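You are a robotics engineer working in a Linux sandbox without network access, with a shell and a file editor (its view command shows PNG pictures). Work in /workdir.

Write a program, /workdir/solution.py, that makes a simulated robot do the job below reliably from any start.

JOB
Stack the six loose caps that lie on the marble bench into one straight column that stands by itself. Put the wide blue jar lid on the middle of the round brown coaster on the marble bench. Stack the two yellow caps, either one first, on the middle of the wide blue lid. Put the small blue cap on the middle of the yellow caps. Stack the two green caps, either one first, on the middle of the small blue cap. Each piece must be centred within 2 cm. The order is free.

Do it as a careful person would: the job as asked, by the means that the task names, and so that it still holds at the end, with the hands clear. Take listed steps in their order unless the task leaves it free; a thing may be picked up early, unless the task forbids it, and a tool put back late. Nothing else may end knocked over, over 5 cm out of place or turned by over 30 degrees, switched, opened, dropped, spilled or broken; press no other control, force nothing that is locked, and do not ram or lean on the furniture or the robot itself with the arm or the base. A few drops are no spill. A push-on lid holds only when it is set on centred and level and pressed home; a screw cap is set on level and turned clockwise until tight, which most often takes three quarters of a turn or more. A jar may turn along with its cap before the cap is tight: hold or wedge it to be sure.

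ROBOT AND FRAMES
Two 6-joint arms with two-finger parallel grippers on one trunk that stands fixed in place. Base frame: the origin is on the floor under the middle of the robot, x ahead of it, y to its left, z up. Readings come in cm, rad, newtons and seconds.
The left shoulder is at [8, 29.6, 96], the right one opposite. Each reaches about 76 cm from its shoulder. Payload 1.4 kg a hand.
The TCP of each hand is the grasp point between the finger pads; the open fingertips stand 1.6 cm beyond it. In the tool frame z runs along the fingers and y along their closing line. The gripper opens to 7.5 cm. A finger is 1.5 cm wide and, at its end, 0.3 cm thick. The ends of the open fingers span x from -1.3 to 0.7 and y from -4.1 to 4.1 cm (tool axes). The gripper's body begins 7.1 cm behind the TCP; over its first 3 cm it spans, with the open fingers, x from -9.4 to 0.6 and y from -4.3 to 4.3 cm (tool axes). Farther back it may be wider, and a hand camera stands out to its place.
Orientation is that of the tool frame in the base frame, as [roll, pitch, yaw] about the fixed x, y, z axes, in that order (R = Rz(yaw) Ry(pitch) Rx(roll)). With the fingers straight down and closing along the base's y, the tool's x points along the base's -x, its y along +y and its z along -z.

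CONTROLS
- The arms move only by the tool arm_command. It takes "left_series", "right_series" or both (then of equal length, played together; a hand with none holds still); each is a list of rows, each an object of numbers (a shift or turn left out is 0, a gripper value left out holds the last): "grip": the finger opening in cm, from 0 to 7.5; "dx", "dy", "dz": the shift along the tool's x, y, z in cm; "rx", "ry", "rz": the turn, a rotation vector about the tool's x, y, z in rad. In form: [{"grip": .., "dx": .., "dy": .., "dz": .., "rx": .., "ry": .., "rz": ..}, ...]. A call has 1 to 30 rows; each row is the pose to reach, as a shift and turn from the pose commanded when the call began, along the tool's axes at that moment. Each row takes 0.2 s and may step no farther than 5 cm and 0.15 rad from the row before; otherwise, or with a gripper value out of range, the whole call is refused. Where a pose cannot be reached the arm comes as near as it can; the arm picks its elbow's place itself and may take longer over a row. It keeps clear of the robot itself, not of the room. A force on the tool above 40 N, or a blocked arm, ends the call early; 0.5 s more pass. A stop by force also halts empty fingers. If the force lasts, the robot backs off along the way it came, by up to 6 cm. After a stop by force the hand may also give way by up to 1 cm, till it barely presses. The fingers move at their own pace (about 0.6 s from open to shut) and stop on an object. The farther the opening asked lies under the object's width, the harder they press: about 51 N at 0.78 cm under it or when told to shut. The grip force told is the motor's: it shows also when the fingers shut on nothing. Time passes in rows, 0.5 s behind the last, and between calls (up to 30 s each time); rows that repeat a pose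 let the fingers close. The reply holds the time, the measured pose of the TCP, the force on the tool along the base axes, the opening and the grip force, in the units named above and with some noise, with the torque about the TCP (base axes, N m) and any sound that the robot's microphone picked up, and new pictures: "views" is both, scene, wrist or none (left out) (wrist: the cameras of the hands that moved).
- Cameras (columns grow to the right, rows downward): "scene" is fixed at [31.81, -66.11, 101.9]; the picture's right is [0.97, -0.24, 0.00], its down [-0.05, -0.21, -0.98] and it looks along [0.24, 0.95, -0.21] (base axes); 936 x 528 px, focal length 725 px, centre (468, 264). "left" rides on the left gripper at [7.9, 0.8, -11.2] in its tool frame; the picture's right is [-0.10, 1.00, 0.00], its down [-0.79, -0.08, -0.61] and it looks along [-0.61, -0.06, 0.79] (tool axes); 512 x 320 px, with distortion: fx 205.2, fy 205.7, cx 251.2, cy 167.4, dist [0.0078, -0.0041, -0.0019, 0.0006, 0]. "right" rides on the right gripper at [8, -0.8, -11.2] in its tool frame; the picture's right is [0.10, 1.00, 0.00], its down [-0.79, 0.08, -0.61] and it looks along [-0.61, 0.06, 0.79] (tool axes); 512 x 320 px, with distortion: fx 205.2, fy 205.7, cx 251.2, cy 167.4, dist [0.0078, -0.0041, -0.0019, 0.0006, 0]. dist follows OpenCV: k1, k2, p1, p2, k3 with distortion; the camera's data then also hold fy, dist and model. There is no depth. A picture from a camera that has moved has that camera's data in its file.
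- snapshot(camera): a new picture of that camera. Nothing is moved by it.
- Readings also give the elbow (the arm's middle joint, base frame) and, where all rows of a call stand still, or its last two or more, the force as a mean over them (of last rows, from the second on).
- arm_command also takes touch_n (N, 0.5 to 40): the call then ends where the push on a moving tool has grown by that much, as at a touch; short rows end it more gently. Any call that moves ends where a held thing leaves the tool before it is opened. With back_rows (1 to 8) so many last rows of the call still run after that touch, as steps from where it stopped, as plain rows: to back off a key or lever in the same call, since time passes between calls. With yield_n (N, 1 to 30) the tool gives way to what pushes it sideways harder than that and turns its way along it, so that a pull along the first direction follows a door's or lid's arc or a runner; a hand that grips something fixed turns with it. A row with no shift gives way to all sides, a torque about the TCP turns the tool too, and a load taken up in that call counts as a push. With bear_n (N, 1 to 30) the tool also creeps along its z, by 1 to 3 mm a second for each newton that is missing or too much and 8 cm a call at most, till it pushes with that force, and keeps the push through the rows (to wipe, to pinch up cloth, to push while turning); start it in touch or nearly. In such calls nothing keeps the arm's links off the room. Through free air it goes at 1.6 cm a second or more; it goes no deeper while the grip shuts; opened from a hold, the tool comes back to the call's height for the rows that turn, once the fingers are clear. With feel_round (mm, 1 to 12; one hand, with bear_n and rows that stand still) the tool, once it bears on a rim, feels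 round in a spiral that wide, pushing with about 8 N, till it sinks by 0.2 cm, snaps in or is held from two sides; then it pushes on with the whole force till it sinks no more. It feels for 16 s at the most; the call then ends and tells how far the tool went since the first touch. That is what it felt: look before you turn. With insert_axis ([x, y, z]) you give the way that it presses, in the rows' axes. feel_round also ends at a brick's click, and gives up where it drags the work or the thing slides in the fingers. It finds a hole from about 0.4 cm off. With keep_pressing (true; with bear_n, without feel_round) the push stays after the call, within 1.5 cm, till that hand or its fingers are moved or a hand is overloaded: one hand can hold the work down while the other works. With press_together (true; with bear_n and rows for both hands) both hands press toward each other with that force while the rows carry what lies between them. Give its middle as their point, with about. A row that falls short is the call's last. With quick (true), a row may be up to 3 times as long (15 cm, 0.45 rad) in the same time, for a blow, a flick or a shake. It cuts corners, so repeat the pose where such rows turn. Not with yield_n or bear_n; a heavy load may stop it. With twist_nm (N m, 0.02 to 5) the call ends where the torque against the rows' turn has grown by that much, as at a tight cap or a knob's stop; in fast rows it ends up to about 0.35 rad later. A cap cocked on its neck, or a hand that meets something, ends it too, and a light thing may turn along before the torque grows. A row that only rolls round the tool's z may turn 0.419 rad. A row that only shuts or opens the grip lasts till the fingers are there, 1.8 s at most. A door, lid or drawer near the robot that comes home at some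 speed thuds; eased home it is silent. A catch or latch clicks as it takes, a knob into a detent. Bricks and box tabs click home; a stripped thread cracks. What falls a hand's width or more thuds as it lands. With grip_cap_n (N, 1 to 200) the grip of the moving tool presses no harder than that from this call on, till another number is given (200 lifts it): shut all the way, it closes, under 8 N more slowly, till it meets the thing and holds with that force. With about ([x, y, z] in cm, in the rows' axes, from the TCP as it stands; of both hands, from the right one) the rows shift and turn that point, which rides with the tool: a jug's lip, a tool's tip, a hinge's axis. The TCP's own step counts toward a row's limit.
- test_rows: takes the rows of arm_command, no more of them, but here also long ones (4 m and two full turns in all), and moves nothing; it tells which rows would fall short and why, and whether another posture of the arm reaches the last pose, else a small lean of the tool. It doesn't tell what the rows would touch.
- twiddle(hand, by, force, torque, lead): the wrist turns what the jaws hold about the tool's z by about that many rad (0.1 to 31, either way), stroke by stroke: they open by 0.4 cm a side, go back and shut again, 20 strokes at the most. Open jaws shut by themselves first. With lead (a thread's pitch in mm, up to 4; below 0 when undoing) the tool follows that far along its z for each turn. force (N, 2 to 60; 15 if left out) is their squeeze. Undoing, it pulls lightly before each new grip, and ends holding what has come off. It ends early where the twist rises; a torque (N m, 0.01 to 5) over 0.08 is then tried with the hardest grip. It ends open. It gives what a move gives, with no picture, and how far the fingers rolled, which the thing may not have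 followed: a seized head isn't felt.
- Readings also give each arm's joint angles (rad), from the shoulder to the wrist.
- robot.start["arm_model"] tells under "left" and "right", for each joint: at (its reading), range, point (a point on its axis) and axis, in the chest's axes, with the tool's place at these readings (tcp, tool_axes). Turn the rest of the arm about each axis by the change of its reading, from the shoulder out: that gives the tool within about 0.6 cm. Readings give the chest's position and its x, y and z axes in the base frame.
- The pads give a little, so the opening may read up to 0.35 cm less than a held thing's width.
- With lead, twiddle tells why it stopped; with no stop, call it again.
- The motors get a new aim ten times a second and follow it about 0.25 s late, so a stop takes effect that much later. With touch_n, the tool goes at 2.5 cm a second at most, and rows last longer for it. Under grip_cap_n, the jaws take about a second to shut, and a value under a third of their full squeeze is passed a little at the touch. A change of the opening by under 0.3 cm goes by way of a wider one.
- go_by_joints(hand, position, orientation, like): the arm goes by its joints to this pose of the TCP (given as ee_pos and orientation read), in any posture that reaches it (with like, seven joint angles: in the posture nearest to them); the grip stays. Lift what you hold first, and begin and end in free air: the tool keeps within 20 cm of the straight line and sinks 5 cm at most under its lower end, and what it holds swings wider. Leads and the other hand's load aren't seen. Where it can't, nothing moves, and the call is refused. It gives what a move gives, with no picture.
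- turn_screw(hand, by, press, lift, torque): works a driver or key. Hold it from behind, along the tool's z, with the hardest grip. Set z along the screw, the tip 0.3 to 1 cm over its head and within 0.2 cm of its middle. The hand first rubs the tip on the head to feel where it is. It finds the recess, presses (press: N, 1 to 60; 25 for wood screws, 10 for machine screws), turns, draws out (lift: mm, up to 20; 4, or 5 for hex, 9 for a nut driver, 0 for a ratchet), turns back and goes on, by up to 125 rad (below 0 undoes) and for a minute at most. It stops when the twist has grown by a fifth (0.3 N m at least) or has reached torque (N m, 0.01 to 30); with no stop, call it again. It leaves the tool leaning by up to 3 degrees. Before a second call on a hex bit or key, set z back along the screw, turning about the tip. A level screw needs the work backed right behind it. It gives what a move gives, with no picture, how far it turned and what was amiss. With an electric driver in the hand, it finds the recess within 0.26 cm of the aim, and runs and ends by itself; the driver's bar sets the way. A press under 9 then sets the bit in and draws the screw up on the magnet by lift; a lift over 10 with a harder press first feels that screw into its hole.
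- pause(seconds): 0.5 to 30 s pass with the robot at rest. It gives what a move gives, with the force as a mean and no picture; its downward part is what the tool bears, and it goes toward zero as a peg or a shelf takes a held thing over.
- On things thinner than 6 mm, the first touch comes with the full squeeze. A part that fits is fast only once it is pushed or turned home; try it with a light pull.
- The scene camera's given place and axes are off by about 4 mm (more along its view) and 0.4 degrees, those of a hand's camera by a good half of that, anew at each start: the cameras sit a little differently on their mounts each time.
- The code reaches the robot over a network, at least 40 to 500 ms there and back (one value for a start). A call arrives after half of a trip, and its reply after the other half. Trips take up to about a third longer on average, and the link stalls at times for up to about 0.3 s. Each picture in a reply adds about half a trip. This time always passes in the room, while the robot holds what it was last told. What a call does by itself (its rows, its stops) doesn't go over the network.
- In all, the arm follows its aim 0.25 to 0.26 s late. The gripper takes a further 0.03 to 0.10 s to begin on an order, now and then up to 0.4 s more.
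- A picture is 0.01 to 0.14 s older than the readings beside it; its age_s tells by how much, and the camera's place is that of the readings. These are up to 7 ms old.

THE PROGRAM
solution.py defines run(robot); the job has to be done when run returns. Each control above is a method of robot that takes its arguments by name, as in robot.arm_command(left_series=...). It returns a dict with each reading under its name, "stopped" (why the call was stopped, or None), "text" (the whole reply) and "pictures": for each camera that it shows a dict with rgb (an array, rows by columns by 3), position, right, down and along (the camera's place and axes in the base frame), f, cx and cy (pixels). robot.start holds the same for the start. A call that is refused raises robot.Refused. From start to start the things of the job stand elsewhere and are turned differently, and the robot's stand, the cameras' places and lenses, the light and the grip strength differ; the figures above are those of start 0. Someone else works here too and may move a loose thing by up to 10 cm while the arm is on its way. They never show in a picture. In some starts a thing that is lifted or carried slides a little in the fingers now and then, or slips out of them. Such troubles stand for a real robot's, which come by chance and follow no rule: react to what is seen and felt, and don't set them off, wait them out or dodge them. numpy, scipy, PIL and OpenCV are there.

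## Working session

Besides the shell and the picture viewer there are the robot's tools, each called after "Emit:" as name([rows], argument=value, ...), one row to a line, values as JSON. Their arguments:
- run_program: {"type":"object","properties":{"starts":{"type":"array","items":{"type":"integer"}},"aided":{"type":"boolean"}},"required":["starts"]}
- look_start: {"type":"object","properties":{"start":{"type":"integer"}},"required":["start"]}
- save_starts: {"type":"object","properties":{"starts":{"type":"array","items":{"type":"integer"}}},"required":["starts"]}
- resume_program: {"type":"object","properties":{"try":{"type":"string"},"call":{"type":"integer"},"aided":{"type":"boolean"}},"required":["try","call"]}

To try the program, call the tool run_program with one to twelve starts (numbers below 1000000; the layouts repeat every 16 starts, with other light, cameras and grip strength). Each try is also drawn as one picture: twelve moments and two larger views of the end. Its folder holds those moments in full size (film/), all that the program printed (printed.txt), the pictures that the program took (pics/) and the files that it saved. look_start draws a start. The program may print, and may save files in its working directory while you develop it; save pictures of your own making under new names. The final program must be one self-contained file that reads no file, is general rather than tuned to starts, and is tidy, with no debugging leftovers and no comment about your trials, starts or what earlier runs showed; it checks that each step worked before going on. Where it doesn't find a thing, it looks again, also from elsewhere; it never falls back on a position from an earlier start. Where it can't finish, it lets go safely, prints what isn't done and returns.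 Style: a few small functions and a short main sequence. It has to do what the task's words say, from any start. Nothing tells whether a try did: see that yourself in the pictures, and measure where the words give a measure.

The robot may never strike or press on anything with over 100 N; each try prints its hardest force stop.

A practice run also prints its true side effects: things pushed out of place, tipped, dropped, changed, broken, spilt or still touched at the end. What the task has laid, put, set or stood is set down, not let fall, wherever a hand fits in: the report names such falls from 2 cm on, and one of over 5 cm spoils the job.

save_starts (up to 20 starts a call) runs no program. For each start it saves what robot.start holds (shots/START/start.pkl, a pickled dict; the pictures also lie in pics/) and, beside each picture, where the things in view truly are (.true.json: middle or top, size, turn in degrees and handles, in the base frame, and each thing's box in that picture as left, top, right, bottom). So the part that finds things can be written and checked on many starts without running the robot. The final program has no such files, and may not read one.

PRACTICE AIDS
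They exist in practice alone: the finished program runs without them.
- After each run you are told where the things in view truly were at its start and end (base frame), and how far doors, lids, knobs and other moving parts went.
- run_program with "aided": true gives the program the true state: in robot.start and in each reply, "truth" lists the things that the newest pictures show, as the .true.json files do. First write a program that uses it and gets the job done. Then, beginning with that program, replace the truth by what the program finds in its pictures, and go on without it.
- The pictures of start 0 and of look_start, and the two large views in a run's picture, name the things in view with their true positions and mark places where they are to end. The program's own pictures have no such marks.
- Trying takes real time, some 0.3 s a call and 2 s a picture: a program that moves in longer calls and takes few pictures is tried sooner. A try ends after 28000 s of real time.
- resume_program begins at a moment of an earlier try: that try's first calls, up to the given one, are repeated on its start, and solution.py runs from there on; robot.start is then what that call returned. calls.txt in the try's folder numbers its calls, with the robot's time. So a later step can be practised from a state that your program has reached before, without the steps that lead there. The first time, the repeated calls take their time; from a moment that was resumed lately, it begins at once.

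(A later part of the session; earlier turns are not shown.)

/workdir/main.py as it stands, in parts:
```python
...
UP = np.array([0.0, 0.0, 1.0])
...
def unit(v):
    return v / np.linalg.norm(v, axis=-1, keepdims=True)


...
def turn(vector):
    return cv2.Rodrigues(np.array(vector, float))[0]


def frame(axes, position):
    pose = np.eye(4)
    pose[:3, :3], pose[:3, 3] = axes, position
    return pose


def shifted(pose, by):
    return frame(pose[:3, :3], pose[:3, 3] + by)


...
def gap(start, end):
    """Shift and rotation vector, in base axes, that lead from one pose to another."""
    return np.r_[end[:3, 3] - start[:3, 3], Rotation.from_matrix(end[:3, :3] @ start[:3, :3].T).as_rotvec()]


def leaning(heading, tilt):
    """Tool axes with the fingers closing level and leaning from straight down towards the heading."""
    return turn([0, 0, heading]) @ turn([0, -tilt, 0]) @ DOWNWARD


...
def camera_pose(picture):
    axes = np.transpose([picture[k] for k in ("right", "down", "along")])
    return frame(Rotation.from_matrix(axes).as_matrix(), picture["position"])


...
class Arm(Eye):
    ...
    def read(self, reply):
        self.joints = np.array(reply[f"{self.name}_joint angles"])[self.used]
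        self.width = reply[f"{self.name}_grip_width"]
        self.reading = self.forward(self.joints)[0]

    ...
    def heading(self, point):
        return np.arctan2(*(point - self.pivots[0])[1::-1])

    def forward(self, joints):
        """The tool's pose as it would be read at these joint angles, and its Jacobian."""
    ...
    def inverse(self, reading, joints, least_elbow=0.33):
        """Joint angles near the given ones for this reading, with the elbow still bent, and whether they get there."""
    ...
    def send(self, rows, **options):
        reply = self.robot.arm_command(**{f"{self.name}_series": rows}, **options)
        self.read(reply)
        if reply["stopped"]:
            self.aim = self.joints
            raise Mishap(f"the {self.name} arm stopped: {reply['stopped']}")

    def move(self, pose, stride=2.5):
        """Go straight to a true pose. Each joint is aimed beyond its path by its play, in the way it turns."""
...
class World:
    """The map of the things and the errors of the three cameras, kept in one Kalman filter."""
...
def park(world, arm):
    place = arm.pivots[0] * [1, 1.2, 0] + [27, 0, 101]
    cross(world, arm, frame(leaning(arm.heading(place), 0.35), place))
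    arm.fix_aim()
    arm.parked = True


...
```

View /workdir/runs/005_start8/film.png

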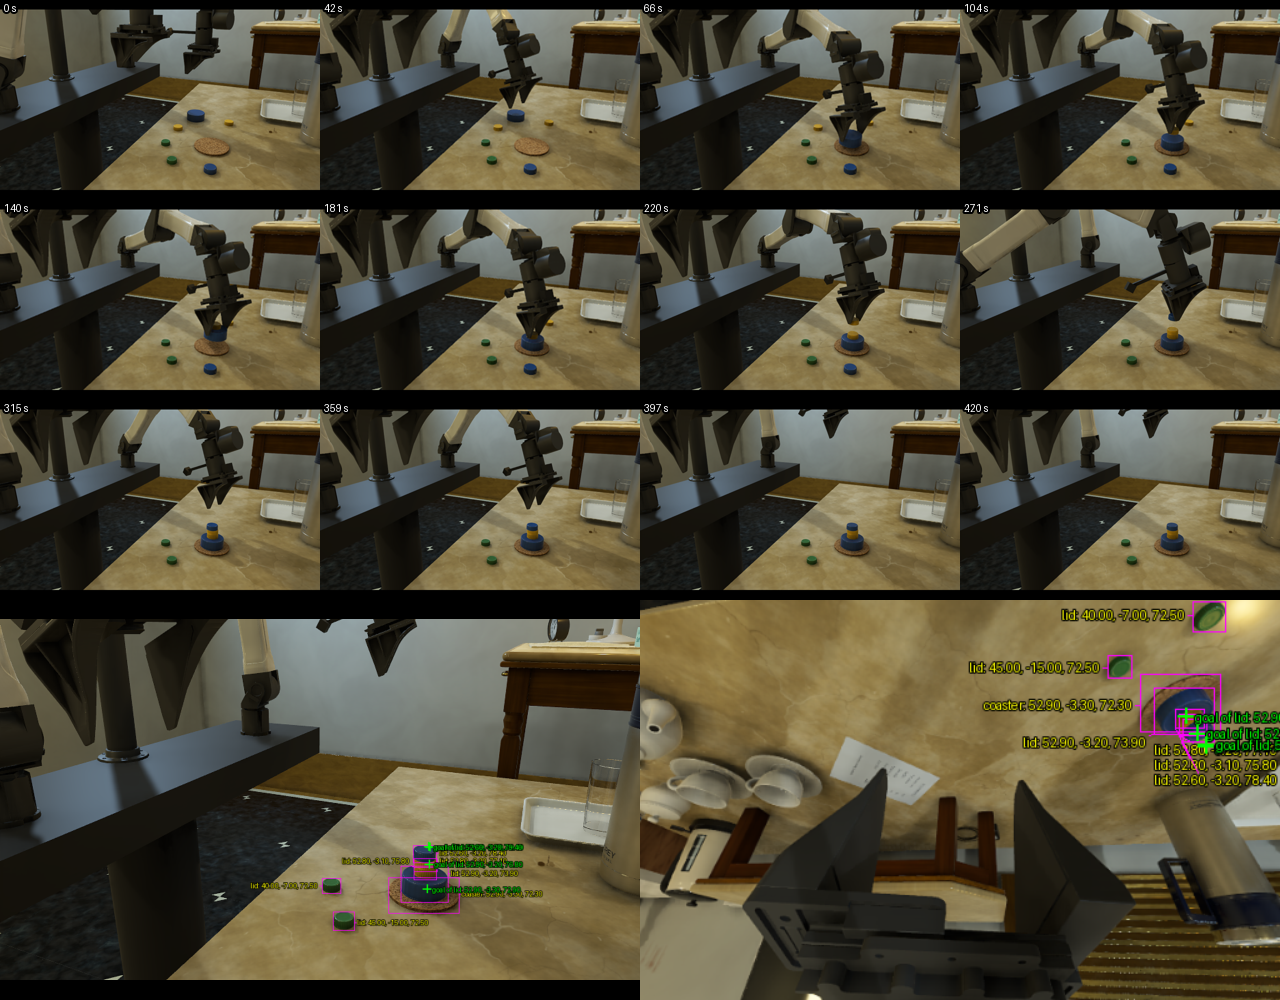

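```bash
cd /workdir && cut -c1-170 runs/005_start8/trace.txt | sed -n 171,215p; cat > fr.py <<'E'
import pickle,types,sys
from main import *
np.set_printoptions(precision=1,suppress=True,linewidth=220,formatter={'float':lambda x:'%6.1f'%x})
def moves(f):
    s,log=pickle.load(open(f,'rb'));w=World(types.SimpleNamespace(start=s));A={a.name:a for a in w.arms}
    cmd={n:a.reading for n,a in A.items()};aim={n:a.joints for n,a in A.items()};out=[]
    for i,(n,k,r) in enumerate(log,1):
        if n=='go_by_joints':
            a=A[k['hand']];cmd[a.name]=frame(Rotation.from_euler('xyz',k['orientation']).as_matrix(),k['position']);a.read(r);aim[a.name]=a.inverse(cmd[a.name],a.joints,0)[0]
        if n=='arm_command':
            h='left' if 'left_series' in k else 'right';a=A[h];rows=k[h+'_series'];q0=a.joints;a0=aim[h];path=[];q=a0
            for row in rows:
                v=np.array([row.get(c,0) for c in('dx','dy','dz','rx','ry','rz')]);P=cmd[h]@frame(turn(v[3:]),v[:3]);q=a.inverse(P,q,0)[0];path.append(q)
            cmd[h]=P;aim[h]=q;a.read(r)
            out.append(dict(i=i,h=h,q0=q0,a0=a0,path=np.array(path),q=a.joints,a=q,grip='grip' in rows[0],stopped=r['stopped'],arm=a,f=r[h+'_ft_force']))
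    return out
if __name__=='__main__':
  for m in moves(sys.argv[1])[int(sys.argv[2]):int(sys.argv[3])]:
    print('%3d'%m['i'],m['h'][0],'%2d'%len(m['path']),'da',(m['a']-m['a0'])[:4]*1e3,'dq',(m['q']-m['q0'])[:4]*1e3,'lead',(m['a']-m['q'])*1e3,'G' if m['grip'] else '')
E
python3 fr.py runs/005_start8/log.pkl 0 62
```

```text
SET #197 [52.49 -2.85 78.51] tilt 22
  look#200 right CLYYB.. at [52.36 -3.13 82.99] load [0.09 0.03 1.53] pitch -22 w 3.07 est-true [-0.13  0.46  0.04] tilt 0
  look#201 scene CLYYBGG at   
    mv#202 miss [0.45 0.24 4.04] mm
    mv#203 miss [ 0.4  -1.04 -0.22] mm
  look#204 right CL.YB.. at [51.99 -3.08 81.53] load [0.1  0.03 1.51] pitch -22 w 3.07 est-true [-0.11  0.39 -0.01] tilt 1
MISHAP 204 the yellow cap is not where it was
    grip#205 7.5 -> 7.5
  look#208 scene CLyYBGG at   
PICK #208 t=None small blue cap [49.64 10.3  72.65] left tilt 22
    grip#210 5.6 -> 5.66
  look#211 left CLyYbGG at [49.35 10.64 81.52]  
  look#212 scene CLyYBGG at   
    mv#213 miss [ 2.54 -0.47  2.48] mm
    mv#214 miss [-0.81 -1.91 -1.88] mm
  look#215 left CL..b.G at [49.33 10.44 75.83]  
MISHAP 215 the small blue cap is not where it was
    grip#216 7.5 -> 7.46
  look#220 scene CLyYBGG at   
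PICK #220 t=None small blue cap [49.7  10.14 72.65] left tilt 22
    grip#222 5.6 -> 5.66
  look#223 left CLyYbGG at [49.4  10.26 81.47]  
  look#224 scene CLyYBGG at   
    mv#225 miss [1.46 0.41 0.24] mm
  look#226 left CL..b.G at [49.36 10.24 75.69]  
MISHAP 226 the small blue cap is not where it was
    grip#227 7.5 -> 7.46
  look#231 scene CLyYBGG at   
PICK #231 t=None small blue cap [49.71 10.11 72.65] left tilt 22
    grip#233 5.6 -> 5.66
  look#234 left CLyYbGG at [49.4  10.28 81.35]  
  look#235 scene CLyYBGG at   
    mv#236 miss [ 0.76 -0.67 -0.54] mm
  look#237 left CL..b.G at [49.37 10.28 75.78]  
MISHAP 237 the small blue cap is not where it was
    grip#238 7.5 -> 7.46
  look#242 scene CLyYBGG at   
PICK #242 t=None small blue cap [49.72 10.1  72.65] left tilt 22
    grip#244 5.6 -> 5.66
  look#245 left CLyYbGG at [49.29 10.26 81.33]  
  look#246 scene CLyYBGG at   
    mv#247 miss [ 1.51 -1.72  3.82] mm
    mv#248 miss [ 0.7  -0.36  0.88] mm
  look#249 left CL..b.G at [49.29 10.22 75.5 ]  
MISHAP 249 the small blue cap is not where it was
  1 l 15 da [-526.8 -628.0  290.1  -22.4] dq [-520.0 -622.0  291.0  -21.0] lead [  -6.8   -6.0   -0.9   -1.4   -9.1   -9.2] 
  3 r 17 da [-771.4 -429.1  301.2 -243.6] dq [-772.0 -423.0  306.0 -234.0] lead [   0.6   -6.1   -4.8   -9.6   -5.3   -3.9] 
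  5 l 21 da [ 858.4  485.8 -123.0 -305.1] dq [ 855.0  479.0 -115.0 -304.0] lead [   1.4    6.8   -8.0   -1.1   -9.2   -9.1] 
  7 l  9 da [  -6.0 -239.6  668.1 -890.4] dq [  -3.0 -229.0  653.0 -874.0] lead [  -1.7   -3.9    7.1  -17.5   -0.4   -4.3] 
  9 l 22 da [-868.1 -256.3 -507.4 1147.3] dq [-862.0 -265.0 -496.0 1131.0] lead [  -7.7    4.9   -4.4   -1.2    1.3   -1.4] 
 11 r 21 da [ 848.9  458.2  -90.3 -312.4] dq [ 843.0  454.0  -91.0 -302.0] lead [   5.9    4.2    0.7  -10.4   -4.3   -4.9] 
 13 r  9 da [   2.9 -238.2  661.2 -890.4] dq [   6.0 -228.0  658.0 -895.0] lead [   2.8   -5.9    3.9   -5.8   -4.6   -6.8] 
 15 r 22 da [-839.3 -201.4 -564.5 1181.7] dq [-835.0 -215.0 -548.0 1168.0] lead [  -1.5    7.7  -12.6    7.9    5.0    1.0] 
 17 l 22 da [ 608.2  674.5  147.5 -864.6] dq [ 602.0  666.0  148.0 -854.0] lead [   3.2    8.5   -0.5  -10.6   -1.8   -5.7] 
 18 l  2 da [   0.0    0.0    0.0    0.0] dq [   2.0    0.0    0.0   -5.0] lead [   1.2    8.5   -0.5   -5.6   -1.8   -5.7] G
 21 l  6 da [   8.6   53.7   17.2  -53.7] dq [   9.0   53.0   13.0  -49.0] lead [   0.8    9.2    3.7  -10.3    1.6   -8.8] 
 22 l  3 da [  -6.0  -26.0  -14.0   -4.7] dq [  -4.0   -4.0   -4.0  -12.0] lead [  -1.2  -12.8   -6.4   -3.0   -0.4   -6.9] 
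 24 l  6 da [  -4.1   86.4   21.3  -61.3] dq [  -2.0   67.0   18.0  -61.0] lead [  -3.3    6.6   -3.1   -3.3   -1.5    1.4] 
 25 l  3 da [  -0.3  -26.0  -14.0   10.0] dq [  -1.0   -4.0  -14.0    9.0] lead [  -2.7  -15.4   -3.1   -2.3    1.5    1.4] 
 27 l  2 da [   0.0    0.0    0.0    0.0] dq [  -2.0   -2.0   -2.0   -5.0] lead [  -0.7  -13.4   -1.1    2.7   -0.5    1.4] G
 28 l  6 da [   5.1  -64.9  -20.4   92.7] dq [   2.0  -66.0  -16.0   96.0] lead [   2.4  -12.2   -5.5   -0.5   -0.3    3.3] 
 30 l  4 da [   1.3  -53.5  -23.7   82.0] dq [   1.0  -51.0  -24.0   76.0] lead [   2.7  -14.8   -5.2    5.5    3.0    4.5] 
 31 l 15 da [ 234.2  745.6 -1327.3  597.7] dq [ 236.0  723.0 -1339.0  608.0] lead [   0.9    7.8    6.6   -4.8   -4.6  -10.0] 
 34 l  7 da [   4.0   -8.4   98.2  -97.5] dq [   4.0    3.0  124.0 -107.0] lead [   0.9   -3.5  -19.2    4.7   -1.2   -5.6] 
 35 l  4 da [  -6.0  -14.4  -26.9   10.2] dq [  -4.0   -5.0  -42.0   11.0] lead [  -1.1  -13.0   -4.1    3.9    1.4    1.4] 
 37 l  3 da [  -3.7   29.6   16.6    7.0] dq [  -2.0    7.0   23.0    1.0] lead [  -2.8    9.7  -10.6    9.9   -0.7   -4.4] 
 38 l  3 da [   3.3  -26.0  -17.5    4.9] dq [   0.0   -9.0  -19.0    7.0] lead [   0.5   -7.4   -9.1    7.8    0.3   -0.8] 
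 40 l  4 da [  -4.6   39.2   30.9  -41.4] dq [  -1.0   14.0   29.0  -34.0] lead [  -3.1   17.8   -7.1    0.5   -4.1    4.2] 
 42 l  4 da [  -1.2   13.9   -8.6  -14.7] dq [  -2.0   23.0  -28.0   -4.0] lead [  -2.3    8.7   12.3  -10.2   -1.6   -0.5] 
 43 l  2 da [   0.0    0.0    0.0    0.0] dq [   2.0    0.0    2.0   -2.0] lead [  -4.3    8.7   10.3   -8.2   -3.6   -0.5] G
 44 l  6 da [   0.0  -47.1  -46.6   68.0] dq [  -2.0  -21.0  -30.0   53.0] lead [  -2.3  -17.4   -6.3    6.7   -1.6   -0.5] 
 45 l  6 da [   3.2 -262.5  445.9 -181.8] dq [   2.0 -260.0  435.0 -175.0] lead [  -1.1  -19.9    4.5   -0.0   -2.3    2.1] 
 48 l  9 da [  40.3 -383.9  713.8 -331.6] dq [  36.0 -387.0  709.0 -319.0] lead [   3.3  -16.8    9.4  -12.7    4.3    2.7] 
 49 l  2 da [   0.0    0.0    0.0    0.0] dq [   0.0   -2.0    7.0  -11.0] lead [   3.3  -14.8    2.4   -1.7    5.3    2.7] G
 52 l  9 da [   2.2  112.9   20.7 -101.3] dq [   4.0   89.0   17.0  -96.0] lead [   1.4    9.2    6.1   -7.0   -4.2   -2.7] 
 54 l  5 da [  -2.7   51.2    6.7  -60.0] dq [   0.0   49.0    2.0  -49.0] lead [  -1.3   11.3   10.8  -18.0   -4.5   -2.5] 
 56 l  2 da [   0.0    0.0    0.0    0.0] dq [   1.0    0.0    1.0  -17.0] lead [  -2.3   11.3    9.8   -1.0   -5.5   -2.5] G
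 57 l  6 da [  -1.9  -87.8  -30.3  101.2] dq [  -3.0  -58.0  -13.0   94.0] lead [  -1.2  -18.4   -7.5    6.3   -2.6    4.2] 
 59 l  5 da [  -2.6  -74.2  -29.9  103.1] dq [  -2.0  -84.0  -25.0  100.0] lead [  -1.7   -8.7  -12.5    9.4   -1.3    1.9] 
 60 l 11 da [ -38.6  661.6 -1221.9  573.0] dq [ -36.0  655.0 -1250.0  588.0] lead [  -4.3   -2.1   15.6   -5.7    4.1    3.7] 
 63 l  5 da [  -4.5  -37.3  111.1  -85.9] dq [  -4.0  -12.0  116.0  -86.0] lead [  -4.9  -27.4   10.7   -5.6   -1.6   -4.1] 
 64 l  4 da [  -0.5  -14.3  -22.8    6.1] dq [  -3.0  -18.0  -23.0    2.0] lead [  -2.4  -23.7   10.9   -1.5    0.4   -6.3] 
 66 l  3 da [   7.5   45.8    2.9   14.7] dq [   5.0   12.0   17.0    9.0] lead [   0.1   10.1   -3.1    4.2   -2.0   -3.6] 
 67 l  3 da [  -6.0  -26.0  -17.9  -10.0] dq [  -2.0   -3.0  -12.0   -9.0] lead [  -3.9  -12.9   -9.0    3.2   -2.1    0.7] 
 69 l  4 da [   8.7   35.6   34.0  -30.0] dq [   5.0    7.0   35.0  -30.0] lead [  -0.3   15.7  -10.0    3.1    1.1   -4.3] 
 70 l  3 da [  -6.0    2.7  -17.0   10.0] dq [  -5.0    3.0  -14.0    7.0] lead [  -1.3   15.4  -13.0    6.1   -2.9   -4.6] 
 72 l  4 da [   6.5    3.0   32.7  -29.0] dq [   4.0    4.0   16.0  -15.0] lead [   1.2   14.4    3.7   -7.9   -1.2   -4.9] 
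 73 l  2 da [   0.0    0.0    0.0    0.0] dq [   0.0    0.0    0.0   -6.0] lead [   1.2   14.4    3.7   -1.9    5.8   -3.9] G
 74 l  6 da [  -0.0  -46.8  -51.8   67.5] dq [  -2.0  -14.0  -44.0   60.0] lead [   3.2  -18.4   -4.2    5.6    5.8   -1.9] 
 75 l  6 da [   0.4 -267.1  448.5 -180.8] dq [   2.0 -267.0  435.0 -168.0] lead [   1.6  -18.5    9.4   -7.2    3.9    0.3] 
 78 l  4 da [ -16.0  323.7 -553.3  253.6] dq [ -11.0  295.0 -533.0  243.0] lead [  -3.4   10.2  -10.9    3.4    6.6   -1.8] 
 79 l  2 da [   0.0    0.0    0.0    0.0] dq [   2.0    0.0  -14.0    9.0] lead [  -5.4   10.2    3.1   -5.6    6.6   -3.8] G
 82 l  8 da [  -4.1   14.3   88.4  -99.1] dq [  -5.0   30.0   62.0  -81.0] lead [  -4.5   -5.5   29.5  -23.7    4.9   -2.0] 
 83 l  3 da [   8.4  -26.0   22.5  -18.3] dq [   1.0  -23.0   68.0  -47.0] lead [   2.9   -8.5  -16.0    5.1    1.3    3.8] 
 85 l  4 da [   2.6   27.9  -54.0   36.3] dq [   4.0    3.0  -49.0   28.0] lead [   1.5   16.3  -21.0   13.4    4.5    3.4] 
 87 l  7 da [   1.1   24.4   67.5  -75.0] dq [   2.0   27.0   47.0  -59.0] lead [   0.6   13.7   -0.5   -2.6    3.4   -3.7] 
 88 l  3 da [  -6.0  -29.4  -14.0   10.0] dq [  -4.0   -6.0  -25.0   15.0] lead [  -1.4   -9.7   10.5   -7.6   -1.1   -1.4] 
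 90 l  3 da [   3.7   32.9    2.8   -3.9] dq [   2.0   14.0   -5.0   -5.0] lead [   0.3    9.2   18.3   -6.5   -0.9    1.7] 
 91 l  3 da [  -6.0  -26.0    7.7   12.6] dq [  -4.0    0.0   28.0    5.0] lead [  -1.7  -16.8   -2.0    1.1   -0.9   -1.5] 
 93 l  4 da [   4.0    0.4  -35.0   -3.9] dq [   2.0  -14.0  -17.0  -19.0] lead [   0.3   -2.3  -20.1   16.1   -3.6   -4.0] 
 94 l  3 da [  -5.1   29.8  -13.1   21.2] dq [  -2.0   11.0  -18.0   32.0] lead [  -2.8   16.4  -15.2    5.3   -5.2   -6.0] 
 96 l  3 da [   5.9  -21.8   38.7  -28.1] dq [   2.0   -2.0   37.0  -27.0] lead [   1.1   -3.3  -13.5    4.2   -4.9   -4.1] 
 97 l  3 da [  -6.0   17.4  -20.6   10.0] dq [  -3.0    0.0  -14.0    4.0] lead [  -1.9   14.1  -20.1   10.2    1.2    1.9] 
 99 l  2 da [   0.0    0.0    0.0    0.0] dq [   1.0    5.0  -21.0   14.0] lead [  -2.9    9.1    0.9   -3.8    1.2   -0.1] G
100 l  6 da [  -1.6  -52.8  -33.9   68.4] dq [  -3.0  -35.0  -38.0   75.0] lead [  -1.5   -8.7    5.1  -10.4    1.2   -0.3] 
102 l  5 da [  -2.6   18.8 -128.1  131.7] dq [  -4.0   21.0 -114.0  119.0] lead [  -0.1  -10.9   -9.1    2.3    2.2   -0.7] 
103 l  3 da [  20.4  -67.4   95.9  -47.9] dq [  18.0  -47.0   56.0  -21.0] lead [   2.4  -31.3   30.8  -24.6   -0.6   -3.6] 
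```

```bash
cd /workdir && cat > t8.py <<'E'
import pickle,types,sys
from fr import *
f=sys.argv[1]
s,log=pickle.load(open(f,'rb'));M={m['i']:m for m in moves(f)}
w=World(types.SimpleNamespace(start=s));A={a.name:a for a in w.arms};last=None
for i,(n,k,r) in enumerate(log[:int(sys.argv[3])],1):
    if i in M:
        m=M[i];a=A[m['h']];a.read(r);last=m
        rp=frame(Rotation.from_euler('xyz',r[a.name+'_orientation']).as_matrix(),r[a.name+'_ee_pos'])
        if i>=int(sys.argv[2]):print(i,'t',r['time_s'],len(m['path']),'q3 %.2f'%m['q'][2],'lead',(m['a']-m['q'])*1e3,'cart',gap(a.reading,a.forward(m['a'])[0])[:3]*10,'fk-read',gap(a.reading,rp)[:3]*10,'G' if m['grip'] else '')
    elif n=='snapshot' and k['camera']!='scene' and i>=int(sys.argv[2]):
        a=A[k['camera']];P=camera_pose(r['pictures'][a.name])@np.linalg.inv(a.given_mount);q=a.inverse(P,a.joints,0)[0]
        print(i,'     snap   dq',(q-a.joints)*1e3,gap(a.reading,P)[:3]*10, r.get('time_s'))
E
python3 t8.py runs/005_start8/log.pkl 48 104; python3 - <<'E'
import pickle
s,log=pickle.load(open('/workdir/runs/005_start8/log.pkl','rb'))
print(log[81][2]['text']); print(log[83][2]['text']); print(log[83][2].keys()); print(log[81][1])
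E
```

```text
48 t 79.8 9 q3 1.85 lead [   3.3  -16.8    9.4  -12.7    4.3    2.7] cart [   1.2   -2.0    5.1] fk-read [   0.4   -0.3    0.6] 
49 t 81.7 2 q3 1.85 lead [   3.3  -14.8    2.4   -1.7    5.3    2.7] cart [   1.1   -1.7    5.5] fk-read [   0.2    0.3    0.1] G
50      snap   dq [   0.1    1.2   -1.5    1.6    1.0    1.8] [   0.0    0.0   -0.2] None
52 t 84.7 9 q3 1.87 lead [   1.4    9.2    6.1   -7.0   -4.2   -2.7] cart [  -2.9    0.7   -4.8] fk-read [  -0.2   -0.1   -0.2] 
53      snap   dq [   0.1    2.6   -1.4    0.1    0.3    0.9] [   0.0   -0.1   -0.7] None
54 t 86.6 5 q3 1.87 lead [  -1.3   11.3   10.8  -18.0   -4.5   -2.5] cart [  -2.3    1.6   -6.1] fk-read [  -0.2    0.0    0.1] 
55      snap   dq [  -0.2    1.4   -1.3    2.1    1.0    1.2] [  -0.1    0.3   -0.4] None
56 t 90.2 2 q3 1.87 lead [  -2.3   11.3    9.8   -1.0   -5.5   -2.5] cart [  -5.0    4.0   -6.8] fk-read [  -0.6    0.2   -0.4] G
57 t 92.0 6 q3 1.86 lead [  -1.2  -18.4   -7.5    6.3   -2.6    4.2] cart [   4.0   -3.2    9.1] fk-read [   0.4   -0.3    0.4] 
58      snap   dq [  -0.8    1.7   -2.6   -0.2   -0.7    0.8] [   0.7   -0.3   -0.0] None
59 t 94.0 5 q3 1.84 lead [  -1.7   -8.7  -12.5    9.4   -1.3    1.9] cart [   3.4   -2.0    6.3] fk-read [  -0.4    0.2   -0.6] 
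60 t 96.8 11 q3 0.59 lead [  -4.3   -2.1   15.6   -5.7    4.1    3.7] cart [   0.1    3.7   -3.3] fk-read [   0.2    0.6   -0.1] 
61      snap   dq [  -0.9   -0.3   -1.2    0.2    1.2    1.9] [   0.6    0.3    0.5] None
63 t 99.0 5 q3 0.70 lead [  -4.9  -27.4   10.7   -5.6   -1.6   -4.1] cart [   4.2    0.3   12.2] fk-read [   0.3    0.3    0.0] 
64 t 100.5 4 q3 0.68 lead [  -2.4  -23.7   10.9   -1.5    0.4   -6.3] cart [   2.1    0.7    9.9] fk-read [  -0.1    0.0   -0.5] 
65      snap   dq [  -0.4    3.5   -4.3    2.6   -0.5    1.0] [  -0.0    0.1   -0.8] None
66 t 102.2 3 q3 0.70 lead [   0.1   10.1   -3.1    4.2   -2.0   -3.6] cart [  -1.7    1.0   -4.8] fk-read [   0.1    0.7   -0.7] 
67 t 103.9 3 q3 0.68 lead [  -3.9  -12.9   -9.0    3.2   -2.1    0.7] cart [   4.1   -0.6    9.9] fk-read [  -0.1    0.3   -0.4] 
68      snap   dq [  -0.1    2.1   -1.7    2.3    0.8    0.7] [  -0.3    0.4   -0.8] None
69 t 105.6 4 q3 0.72 lead [  -0.3   15.7  -10.0    3.1    1.1   -4.3] cart [  -0.5    1.0   -5.8] fk-read [   0.0    0.6   -0.1] 
70 t 107.0 3 q3 0.70 lead [  -1.3   15.4  -13.0    6.1   -2.9   -4.6] cart [  -0.4    0.8   -4.9] fk-read [  -0.6   -0.2   -0.1] 
71      snap   dq [   1.0    2.2   -2.3    2.7   -0.1    1.1] [  -0.7   -0.3   -0.7] None
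72 t 108.7 4 q3 0.72 lead [   1.2   14.4    3.7   -7.9   -1.2   -4.9] cart [  -1.9    0.6   -8.6] fk-read [   0.4   -0.2    0.5] 
73 t 110.0 2 q3 0.72 lead [   1.2   14.4    3.7   -1.9    5.8   -3.9] cart [  -2.4    2.3   -9.0] fk-read [   0.4    0.5    0.3] G
74 t 111.8 6 q3 0.68 lead [   3.2  -18.4   -4.2    5.6    5.8   -1.9] cart [   1.8   -2.2   11.2] fk-read [  -0.0    0.2    0.1] 
75 t 113.7 6 q3 1.11 lead [   1.6  -18.5    9.4   -7.2    3.9    0.3] cart [   1.2   -1.1    7.1] fk-read [  -0.3    0.6   -0.4] 
76      snap   dq [  -0.2    2.5   -1.5    2.1   -0.4    0.4] [  -0.3    0.3   -1.0] None
78 t 115.7 4 q3 0.58 lead [  -3.4   10.2  -10.9    3.4    6.6   -1.8] cart [   2.0    2.5   -2.5] fk-read [  -0.1    0.3   -0.2] 
79 t 118.0 2 q3 0.56 lead [  -5.4   10.2    3.1   -5.6    6.6   -3.8] cart [   1.7    4.2   -6.4] fk-read [   0.0    0.3    0.1] G
80      snap   dq [  -0.4    3.3   -5.8    3.4    0.3    0.6] [   0.2    0.2   -0.2] None
82 t 120.7 8 q3 0.63 lead [  -4.5   -5.5   29.5  -23.7    4.9   -2.0] cart [   1.1    3.5   -4.7] fk-read [   0.5    0.5    0.3] 
83 t 122.0 3 q3 0.69 lead [   2.9   -8.5  -16.0    5.1    1.3    3.8] cart [   2.9   -4.0    9.4] fk-read [  -0.4   -0.4   -0.0] 
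84      snap   dq [   1.1    2.2   -2.5    1.7    1.4    2.1] [  -0.4   -0.3   -0.5] None
85 t 123.7 4 q3 0.65 lead [   1.5   16.3  -21.0   13.4    4.5    3.4] cart [  -0.7    0.1   -3.4] fk-read [   0.4    0.9   -0.2] 
86      snap   dq [  -1.4    4.0   -6.9    4.7    0.1    1.5] [   0.4    0.7   -0.4] None
87 t 126.0 7 q3 0.69 lead [   0.6   13.7   -0.5   -2.6    3.4   -3.7] cart [  -1.5    1.5   -7.3] fk-read [   0.6    0.7    0.5] 
88 t 127.5 3 q3 0.67 lead [  -1.4   -9.7   10.5   -7.6   -1.1   -1.4] cart [   1.1    0.1    2.6] fk-read [  -0.2    0.5   -0.6] 
89      snap   dq [  -1.3    4.1   -3.7    2.6   -0.3    0.5] [   0.1    0.8   -1.3] None
90 t 129.0 3 q3 0.66 lead [   0.3    9.2   18.3   -6.5   -0.9    1.7] cart [  -4.7    2.8  -10.3] fk-read [   0.1    0.6   -0.7] 
91 t 130.3 3 q3 0.69 lead [  -1.7  -16.8   -2.0    1.1   -0.9   -1.5] cart [   3.6   -1.4    9.8] fk-read [  -0.1    0.1   -0.3] 
92      snap   dq [   0.1    4.1   -6.0    4.3   -0.1    0.2] [  -0.2    0.0   -0.7] None
93 t 132.0 4 q3 0.67 lead [   0.3   -2.3  -20.1   16.1   -3.6   -4.0] cart [   1.3   -1.7    6.6] fk-read [  -0.2   -0.1   -0.3] 
94 t 133.2 3 q3 0.66 lead [  -2.8   16.4  -15.2    5.3   -5.2   -6.0] cart [   0.2    1.1   -4.8] fk-read [   0.1   -0.1    0.1] 
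95      snap   dq [  -0.4    0.6   -1.2    0.4   -0.4    0.6] [   0.2    0.0   -0.0] None
96 t 134.7 3 q3 0.69 lead [   1.1   -3.3  -13.5    4.2   -4.9   -4.1] cart [   2.1   -3.0    5.7] fk-read [  -0.4   -0.2   -0.4] 
97 t 136.0 3 q3 0.68 lead [  -1.9   14.1  -20.1   10.2    1.2    1.9] cart [   0.9    0.9   -2.3] fk-read [   0.1    0.2    0.1] 
98      snap   dq [  -0.5    2.4   -3.5    2.1    0.0    1.7] [   0.1    0.2   -0.4] None
99 t 138.0 2 q3 0.66 lead [  -2.9    9.1    0.9   -3.8    1.2   -0.1] cart [   0.1    2.2   -5.2] fk-read [  -0.1    0.2   -0.3] G
100 t 140.2 6 q3 0.62 lead [  -1.5   -8.7    5.1  -10.4    1.2   -0.3] cart [   2.8   -0.6    3.9] fk-read [   0.4    0.3    0.2] 
101      snap   dq [  -1.1   -0.0   -2.1   -0.5    0.2    1.3] [   0.9    0.1    0.7] None
102 t 143.8 5 q3 0.51 lead [  -0.1  -10.9   -9.1    2.3    2.2   -0.7] cart [   2.9   -1.4    8.7] fk-read [   0.2    0.1   -0.4] 
103 t 145.1 3 q3 0.56 lead [   2.4  -31.3   30.8  -24.6   -0.6   -3.6] cart [   1.7   -2.8    9.3] fk-read [   0.3    0.1   -0.7] 
104      snap   dq [  -0.1    3.6   -4.8    2.4    0.5    1.3] [   0.1    0.0   -0.6] None
time_s: 120.7
left_ee_pos: [53.28, -3.21, 77.46]
left_orientation: [-3.114, 0.404, 2.555]
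left_ft_force: [2.1, -2.2, 1.7]
left_torque: [-0.01, 0.07, -0.02]
left_grip_width: 7.46
left_finger_force: 0.1
left_joint angles: [0.606, 1.278, 0.0, 0.627, 0.834, 1.55, 0.017]
left_elbow: [28.41, 14.52, 103.59]
right_ee_pos: [33.25, -36.17, 100.53]
right_orientation: [-3.115, 0.354, 2.942]
right_ft_force: [1.0, -0.3, -0.2]
right_torque: [0.0, 0.01, -0.04]
right_grip_width: 7.5
right_finger_force: 0.1
right_joint angles: [-0.208, -0.129, 0.0, 1.845, 1.072, 1.593, -0.009]
right_elbow: [4.59, -29.69, 122.21]
left joints allow a turn about the tool's z of: [2.094, -2.094]
chest position: [0.0, -0.01, 96.0]
chest axes: [[1.0, 0.0, 0.0], [0.0, 1.0, 0.0], [0.0, 0.0, 1.0]]
taken
dict_keys(['stopped', 'text', 'taken', 'truth', 'pictures'])
{'left_series': [{'dx': -0.1939139288916481, 'dy': 0.007079140549354253, 'dz': 0.053092288092520146, 'rx': -0.0004663853885535203, 'ry': -0.006365886208596653, 'rz': -0.006511205877518972}, {'dx': -0.00263474160798762, 'dy': 0.06593867868282892, 'dz': 0.0883654647173118, 'rx': -0.0009116255442991901, 'ry': -0.0037589595269031774, 'rz': -0.0006330251999409823}, {'dx': 0.4726183936162919, 'dy': 0.13256220005694846, 'dz': 0.8562203986842586, 'rx': -0.0016117008592762328, 'ry': 0.003834518803565806, 'rz': -0.00054890777377237}, {'dx': 0.7735875005998497, 'dy': 0.20030863474603092, 'dz': 1.4402903978658483, 'rx': -0.002300010364972439, 'ry': 0.005658686901099283, 'rz': -0.000320172953054076}, {'dx': 0.9747917196919036, 'dy': 0.2640487921261196, 'dz': 1.9071652176134417, 'rx': -0.0029405049237689967, 'ry': 0.004841859055453283, 'rz': -4.369212445891056e-05}, {'dx': 1.1479026378661947, 'dy': 0.3180917075228261, 'dz': 2.301563739359336, 'rx': -0.0034839459883701756, 'ry': 0.0041496789654027755, 'rz': 0.00019066260251361327}, {'dx': 1.2601489688907237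, 'dy': 0.3541720339823407, 'dz': 2.5668876204312308, 'rx': -0.0038465000952813758, 'ry': 0.0036868117363791923, 'rz': 0.0003472785391285683}, {'dx': 1.2991714807233992, 'dy': 0.3668367376468639, 'dz': 2.660265043602626, 'rx': -0.003973721611092745, 'ry': 0.003524215237290406, 'rz': 0.0004022785315032647}]}
```

```bash
cd /workdir && cat > ex4.py <<'E'

import pickle
def run(robot):
    log=[]
    class L:
        start=robot.start
        def __getattr__(s,n):
            def c(**k):
                r=getattr(robot,n)(**k);log.append((n,k,r));return r
            return c
    R=L();w=World(R);a=w.arms[0]
    for arm in w.arms: park(w,arm)
    P=np.array([52.5,-3,82.0]);A=leaning(a.heading(P),np.radians(24))
    a.move(frame(A,P))
    for _ in range(6): a.send([{'dx':0.0}])
    for _ in range(3): a.send([{'dx':0.0}]*4)
    for _ in range(2): a.read(R.pause(seconds=1))
    def plain(d,n,rep):
        aimed=a.forward(a.aim)[0];v=np.array(d)@aimed[:3,:3]
        a.aim=a.inverse(shifted(aimed,np.array(d)),a.aim,0)[0]
        a.send([dict(dx=v[0]*s,dy=v[1]*s,dz=v[2]*s) for s in list(np.arange(1,n+1)/n)+[1.0]*rep])
    h=unit(A[:,2]*[1,1,0])
    for rep in (0,1,4):
        for k in range(3):
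            plain(-2*h,4,rep);a.send([{'dx':0.0}]);plain(2*h,4,rep);a.send([{'dx':0.0}])
    for k in range(12): plain(-0.1*h,1,0)
    for k in range(12): plain(-0.1*UP,1,0)
    pickle.dump((robot.start,log),open('log.pkl','wb'))
E
cat main.py ex4.py > solution.py
```

```text
(no output)
```

Emit:
run_program(starts=[8], aided=true)

```text
start 8: the program ran to its end; ended at 97 s after 76 calls; force stops 0; side effects: none; picture: runs/006_start8/film.png
truly, at the start (base frame, cm): lid middle [43.0, 15.0, 73.3], turned -90.0 degrees; coaster middle [52.8, -3.3, 72.3], turned 15.0 degrees; lid middle [55.0, 15.0, 72.6], turned -90.0 degrees; lid middle [40.0, 4.0, 72.6], turned -90.0 degrees; lid middle [55.0, -15.0, 72.6], turned -90.0 degrees; lid middle [40.0, -7.0, 72.5], turned -90.0 degrees; lid middle [45.0, -15.0, 72.5], turned -90.0 degrees; drinking glass middle [78.6, 33.1, 79.0], turned -90.0 degrees; steel flask middle [82.6, 12.5, 86.6], turned -87.0 degrees
truly, at the end (base frame, cm): lid middle [43.0, 15.0, 73.3], turned -90.0 degrees; coaster middle [52.8, -3.3, 72.3], turned 15.0 degrees; lid middle [55.0, 15.0, 72.6], turned -90.0 degrees; lid middle [40.0, 4.0, 72.6], turned -90.0 degrees; lid middle [55.0, -15.0, 72.6], turned -90.0 degrees; lid middle [40.0, -7.0, 72.5], turned -90.0 degrees; lid middle [45.0, -15.0, 72.5], turned -90.0 degrees; steel flask middle [82.6, 12.5, 86.6], turned -87.0 degrees; flask lid middle [82.5, 14.1, 101.2], turned -87.0 degrees; drinking glass middle [78.6, 33.1, 79.0], turned -90.0 degrees
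```

```bash
cd /workdir && python3 fr.py runs/006_start8/log.pkl 2 100
```

```text
  5 l 30 da [ 835.9 1302.3 -1119.3 -228.1] dq [ 834.0 1282.0 -1099.0 -243.0] lead [   1.9   18.3  -20.3   14.9   -5.2   -9.1] 
  6 l  1 da [   0.0    0.0    0.0    0.0] dq [   0.0   -1.0   -2.0    0.0] lead [   1.9   19.3  -18.3   14.9   -5.2   -9.1] 
  7 l  1 da [   0.0    0.0    0.0    0.0] dq [   0.0    0.0    0.0    0.0] lead [   1.9   19.3  -18.3   14.9   -5.2   -9.1] 
  8 l  1 da [   0.0    0.0    0.0    0.0] dq [   0.0    0.0    0.0    0.0] lead [   1.9   19.3  -18.3   14.9   -5.2   -9.1] 
  9 l  1 da [   0.0    0.0    0.0    0.0] dq [   0.0    0.0    0.0    0.0] lead [   1.9   19.3  -18.3   14.9   -5.2   -9.1] 
 10 l  1 da [   0.0    0.0    0.0    0.0] dq [   0.0    1.0    0.0    0.0] lead [   1.9   18.3  -18.3   14.9   -5.2   -9.1] 
 11 l  1 da [   0.0    0.0    0.0    0.0] dq [   0.0    0.0    0.0    0.0] lead [   1.9   18.3  -18.3   14.9   -5.2   -9.1] 
 12 l  4 da [   0.0    0.0    0.0    0.0] dq [   0.0    0.0    0.0    0.0] lead [   1.9   18.3  -18.3   14.9   -5.2   -9.1] 
 13 l  4 da [   0.0    0.0    0.0    0.0] dq [   0.0    0.0    0.0    0.0] lead [   1.9   18.3  -18.3   14.9   -5.2   -9.1] 
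 14 l  4 da [   0.0    0.0    0.0    0.0] dq [   0.0    0.0   -2.0    0.0] lead [   1.9   18.3  -16.3   14.9   -5.2   -9.1] 
 17 l  4 da [   0.1 -134.7  260.6 -125.9] dq [   0.0 -103.0  241.0 -105.0] lead [   2.0  -13.4    3.3   -6.0   -4.1   -7.0] 
 18 l  1 da [   0.0    0.0    0.0    0.0] dq [   0.0    0.0    0.0    0.0] lead [   2.0  -13.4    3.3   -6.0   -4.1   -7.0] 
 19 l  4 da [  -0.1  134.8 -260.8  126.0] dq [   2.0  110.0 -251.0  114.0] lead [  -0.1   11.4   -6.5    6.0   -4.2   -7.1] 
 20 l  1 da [   0.0    0.0    0.0    0.0] dq [  -2.0    2.0    0.0    1.0] lead [   1.9    9.4   -6.5    5.0   -4.2   -7.1] 
 21 l  4 da [   0.1 -134.8  260.8 -126.0] dq [   0.0 -106.0  242.0 -111.0] lead [   2.0  -19.4   12.3  -10.0   -4.1   -5.0] 
 22 l  1 da [   0.0    0.0    0.0    0.0] dq [   0.0    0.0    0.0    0.0] lead [   2.0  -19.4   12.3  -10.0   -4.1   -5.0] 
 23 l  4 da [  -0.1  134.8 -260.8  126.0] dq [   2.0   96.0 -225.0  104.0] lead [  -0.1   19.4  -23.5   12.0   -4.2   -5.1] 
 24 l  1 da [   0.0    0.0    0.0    0.0] dq [   0.0    0.0   -2.0    0.0] lead [  -0.1   19.4  -21.5   12.0   -4.2   -5.1] 
 25 l  4 da [   0.1 -134.8  260.8 -126.0] dq [   0.0  -98.0  225.0 -101.0] lead [  -0.0  -17.4   14.3  -13.0   -4.1   -5.0] 
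 26 l  1 da [   0.0    0.0    0.0    0.0] dq [   0.0    0.0    0.0    0.0] lead [  -0.0  -17.4   14.3  -13.0   -4.1   -5.0] 
 27 l  4 da [  -0.1  134.8 -260.8  126.0] dq [  -2.0  106.0 -239.0  107.0] lead [   1.9   11.4   -7.5    6.0   -4.2   -5.1] 
 28 l  1 da [   0.0    0.0    0.0    0.0] dq [   0.0    0.0   -1.0    0.0] lead [   1.9   11.4   -6.5    6.0   -4.2   -5.1] 
 29 l  5 da [   0.1 -134.8  260.8 -126.0] dq [   0.0 -103.0  240.0 -110.0] lead [   2.0  -20.4   14.3  -10.0   -4.1   -5.0] 
 30 l  1 da [   0.0    0.0    0.0    0.0] dq [   0.0   -1.0    0.0    0.0] lead [   2.0  -19.4   14.3  -10.0   -4.1   -5.0] 
 31 l  5 da [  -0.1  134.8 -260.8  126.0] dq [   0.0  106.0 -240.0  111.0] lead [   1.9    9.4   -6.5    5.0   -4.2   -5.1] 
 32 l  1 da [   0.0    0.0    0.0    0.0] dq [   0.0    0.0   -2.0    0.0] lead [   1.9    9.4   -4.5    5.0   -4.2   -5.1] 
 33 l  5 da [   0.1 -134.8  260.8 -126.0] dq [   2.0 -117.0  265.0 -120.0] lead [  -0.0   -8.4   -8.7   -1.0   -4.1   -5.0] 
 34 l  1 da [   0.0    0.0    0.0    0.0] dq [   0.0    0.0    0.0    0.0] lead [  -0.0   -8.4   -8.7   -1.0   -4.1   -5.0] 
 35 l  5 da [  -0.1  134.8 -260.8  126.0] dq [   0.0  107.0 -242.0  108.0] lead [  -0.1   19.4  -27.5   17.0   -4.2   -5.1] 
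 36 l  1 da [   0.0    0.0    0.0    0.0] dq [   0.0    0.0   -2.0    0.0] lead [  -0.1   19.4  -25.5   17.0   -4.2   -5.1] 
 37 l  5 da [   0.1 -134.8  260.8 -126.0] dq [   0.0 -100.0  234.0 -105.0] lead [  -0.0  -15.4    1.3   -4.0   -4.1   -5.0] 
 38 l  1 da [   0.0    0.0    0.0    0.0] dq [   0.0    0.0    0.0    0.0] lead [  -0.0  -15.4    1.3   -4.0   -4.1   -5.0] 
 39 l  5 da [  -0.1  134.8 -260.8  126.0] dq [   0.0  112.0 -257.0  117.0] lead [  -0.1    7.4   -2.5    5.0   -4.2   -5.1] 
 40 l  1 da [   0.0    0.0    0.0    0.0] dq [   0.0    0.0    0.0    0.0] lead [  -0.1    7.4   -2.5    5.0   -4.2   -5.1] 
 41 l  8 da [   0.1 -134.8  260.8 -126.0] dq [  -2.0 -103.0  243.0 -110.0] lead [   2.0  -24.4   15.3  -11.0   -4.1   -5.0] 
 42 l  1 da [   0.0    0.0    0.0    0.0] dq [   0.0    0.0    1.0    0.0] lead [   2.0  -24.4   14.3  -11.0   -4.1   -5.0] 
 43 l  8 da [  -0.1  134.8 -260.8  126.0] dq [   2.0  103.0 -242.0  110.0] lead [  -0.1    7.4   -4.5    5.0   -4.2   -5.1] 
 44 l  1 da [   0.0    0.0    0.0    0.0] dq [   0.0    0.0   -2.0    0.0] lead [  -0.1    7.4   -2.5    5.0   -4.2   -5.1] 
 45 l  8 da [   0.1 -134.8  260.8 -126.0] dq [   0.0 -115.0  258.0 -117.0] lead [  -0.0  -12.4    0.3   -4.0   -4.1   -5.0] 
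 46 l  1 da [   0.0    0.0    0.0    0.0] dq [   0.0    0.0    0.0    0.0] lead [  -0.0  -12.4    0.3   -4.0   -4.1   -5.0] 
 47 l  8 da [  -0.1  134.8 -260.8  126.0] dq [   0.0  104.0 -240.0  110.0] lead [  -0.1   18.4  -20.5   12.0   -4.2   -5.1] 
 48 l  1 da [   0.0    0.0    0.0    0.0] dq [   0.0    0.0    0.0    0.0] lead [  -0.1   18.4  -20.5   12.0   -4.2   -5.1] 
 49 l  8 da [   0.1 -134.8  260.8 -126.0] dq [   0.0  -97.0  228.0 -103.0] lead [  -0.0  -19.4   12.3  -11.0   -4.1   -5.0] 
 50 l  1 da [   0.0    0.0    0.0    0.0] dq [   0.0    0.0    0.0    0.0] lead [  -0.0  -19.4   12.3  -11.0   -4.1   -5.0] 
 51 l  8 da [  -0.1  134.8 -260.8  126.0] dq [   0.0   94.0 -225.0  102.0] lead [  -0.1   21.4  -23.5   13.0   -4.2   -5.1] 
 52 l  1 da [   0.0    0.0    0.0    0.0] dq [   0.0    0.0    0.0    0.0] lead [  -0.1   21.4  -23.5   13.0   -4.2   -4.1] 
 53 l  1 da [   0.0   -8.5   16.6   -8.1] dq [   0.0    2.0    0.0    0.0] lead [  -0.1   10.9   -6.9    4.8   -4.2   -4.1] 
 54 l  1 da [   0.0   -8.1   15.8   -7.7] dq [  -2.0    0.0    0.0    0.0] lead [   1.9    2.8    8.9   -2.9   -4.2   -4.1] 
 55 l  1 da [   0.0   -7.8   15.3   -7.5] dq [   0.0    0.0   12.0   -2.0] lead [   1.9   -5.0   12.2   -8.3   -4.2   -4.1] 
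 56 l  1 da [   0.0   -7.6   14.9   -7.2] dq [   2.0    0.0   23.0   -9.0] lead [  -0.1  -12.6    4.0   -6.6   -4.2   -5.1] 
 57 l  1 da [   0.0   -7.4   14.5   -7.0] dq [   0.0    0.0    0.0    0.0] lead [  -0.1  -20.0   18.5  -13.6   -4.1   -4.1] 
 58 l  1 da [   0.0   -7.3   14.1   -6.8] dq [   0.0   -6.0   17.0   -8.0] lead [  -0.1  -21.3   15.6  -12.5   -4.1   -5.1] 
 59 l  1 da [   0.0   -7.1   13.8   -6.7] dq [  -2.0   -5.0   16.0   -7.0] lead [   1.9  -23.4   13.3  -12.1   -4.1   -4.1] 
 60 l  1 da [   0.0   -6.9   13.4   -6.5] dq [   2.0   -3.0    2.0    0.0] lead [  -0.1  -27.3   24.8  -18.6   -4.1   -5.1] 
 61 l  1 da [   0.0   -6.8   13.1   -6.4] dq [   0.0   -9.0   16.0   -6.0] lead [  -0.1  -25.1   21.9  -19.0   -4.1   -4.1] 
 62 l  1 da [   0.0   -6.7   12.9   -6.2] dq [  -2.0   -7.0   12.0   -7.0] lead [   1.9  -24.8   22.8  -18.2   -4.1   -4.1] 
 63 l  1 da [   0.0   -6.5   12.6   -6.1] dq [   2.0   -7.0   19.0   -8.0] lead [  -0.1  -24.3   16.4  -16.3   -4.1   -4.1] 
 64 l  1 da [   0.0   -6.4   12.4   -6.0] dq [  -2.0   -7.0    9.0   -4.0] lead [   1.9  -23.7   19.8  -18.2   -4.1   -4.0] 
 65 l  1 da [   0.0    0.9    2.2   -3.1] dq [   0.0    0.0    3.0   -5.0] lead [   1.9  -22.8   19.0  -16.4   -4.1   -4.0] 
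 66 l  1 da [  -0.0    0.9    2.3   -3.2] dq [   2.0   -2.0    7.0   -5.0] lead [  -0.1  -19.9   14.3  -14.6   -4.1   -4.0] 
 67 l  1 da [  -0.0    0.9    2.3   -3.2] dq [  -2.0    2.0    0.0   -2.0] lead [   1.9  -21.0   16.6  -15.8   -4.1   -4.0] 
 68 l  1 da [  -0.0    0.9    2.2   -3.2] dq [   2.0    0.0    2.0   -4.0] lead [  -0.1  -20.1   16.8  -14.9   -4.1   -5.0] 
 69 l  1 da [  -0.0    0.9    2.2   -3.1] dq [   0.0    0.0    0.0    0.0] lead [  -0.1  -19.2   19.1  -18.1   -4.1   -4.0] 
 70 l  1 da [  -0.0    0.9    2.2   -3.1] dq [   0.0    0.0    0.0   -1.0] lead [  -0.1  -18.2   21.2  -20.2   -4.1   -4.0] 
 71 l  1 da [  -0.0    1.0    2.2   -3.1] dq [   0.0    0.0    2.0   -7.0] lead [  -0.1  -17.3   21.4  -16.3   -4.1   -5.0] 
 72 l  1 da [  -0.0    1.0    2.1   -3.1] dq [   0.0    0.0    3.0   -4.0] lead [  -0.1  -16.3   20.5  -15.4   -4.1   -5.0] 
 73 l  1 da [  -0.0    1.0    2.1   -3.1] dq [   0.0    0.0    9.0   -7.0] lead [  -0.1  -15.3   13.6  -11.5   -4.1   -4.0] 
 74 l  1 da [  -0.0    1.0    2.1   -3.1] dq [   0.0    0.0    0.0    0.0] lead [  -0.1  -14.3   15.7  -14.5   -4.1   -4.0] 
 75 l  1 da [  -0.0    1.0    2.0   -3.1] dq [  -2.0    0.0   14.0  -10.0] lead [   1.9  -13.2    3.7   -7.6   -4.1   -4.0] 
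 76 l  1 da [  -0.0    1.0    2.0   -3.0] dq [   2.0    0.0    0.0    0.0] lead [  -0.1  -12.2    5.7  -10.6   -4.1   -4.0] 
```

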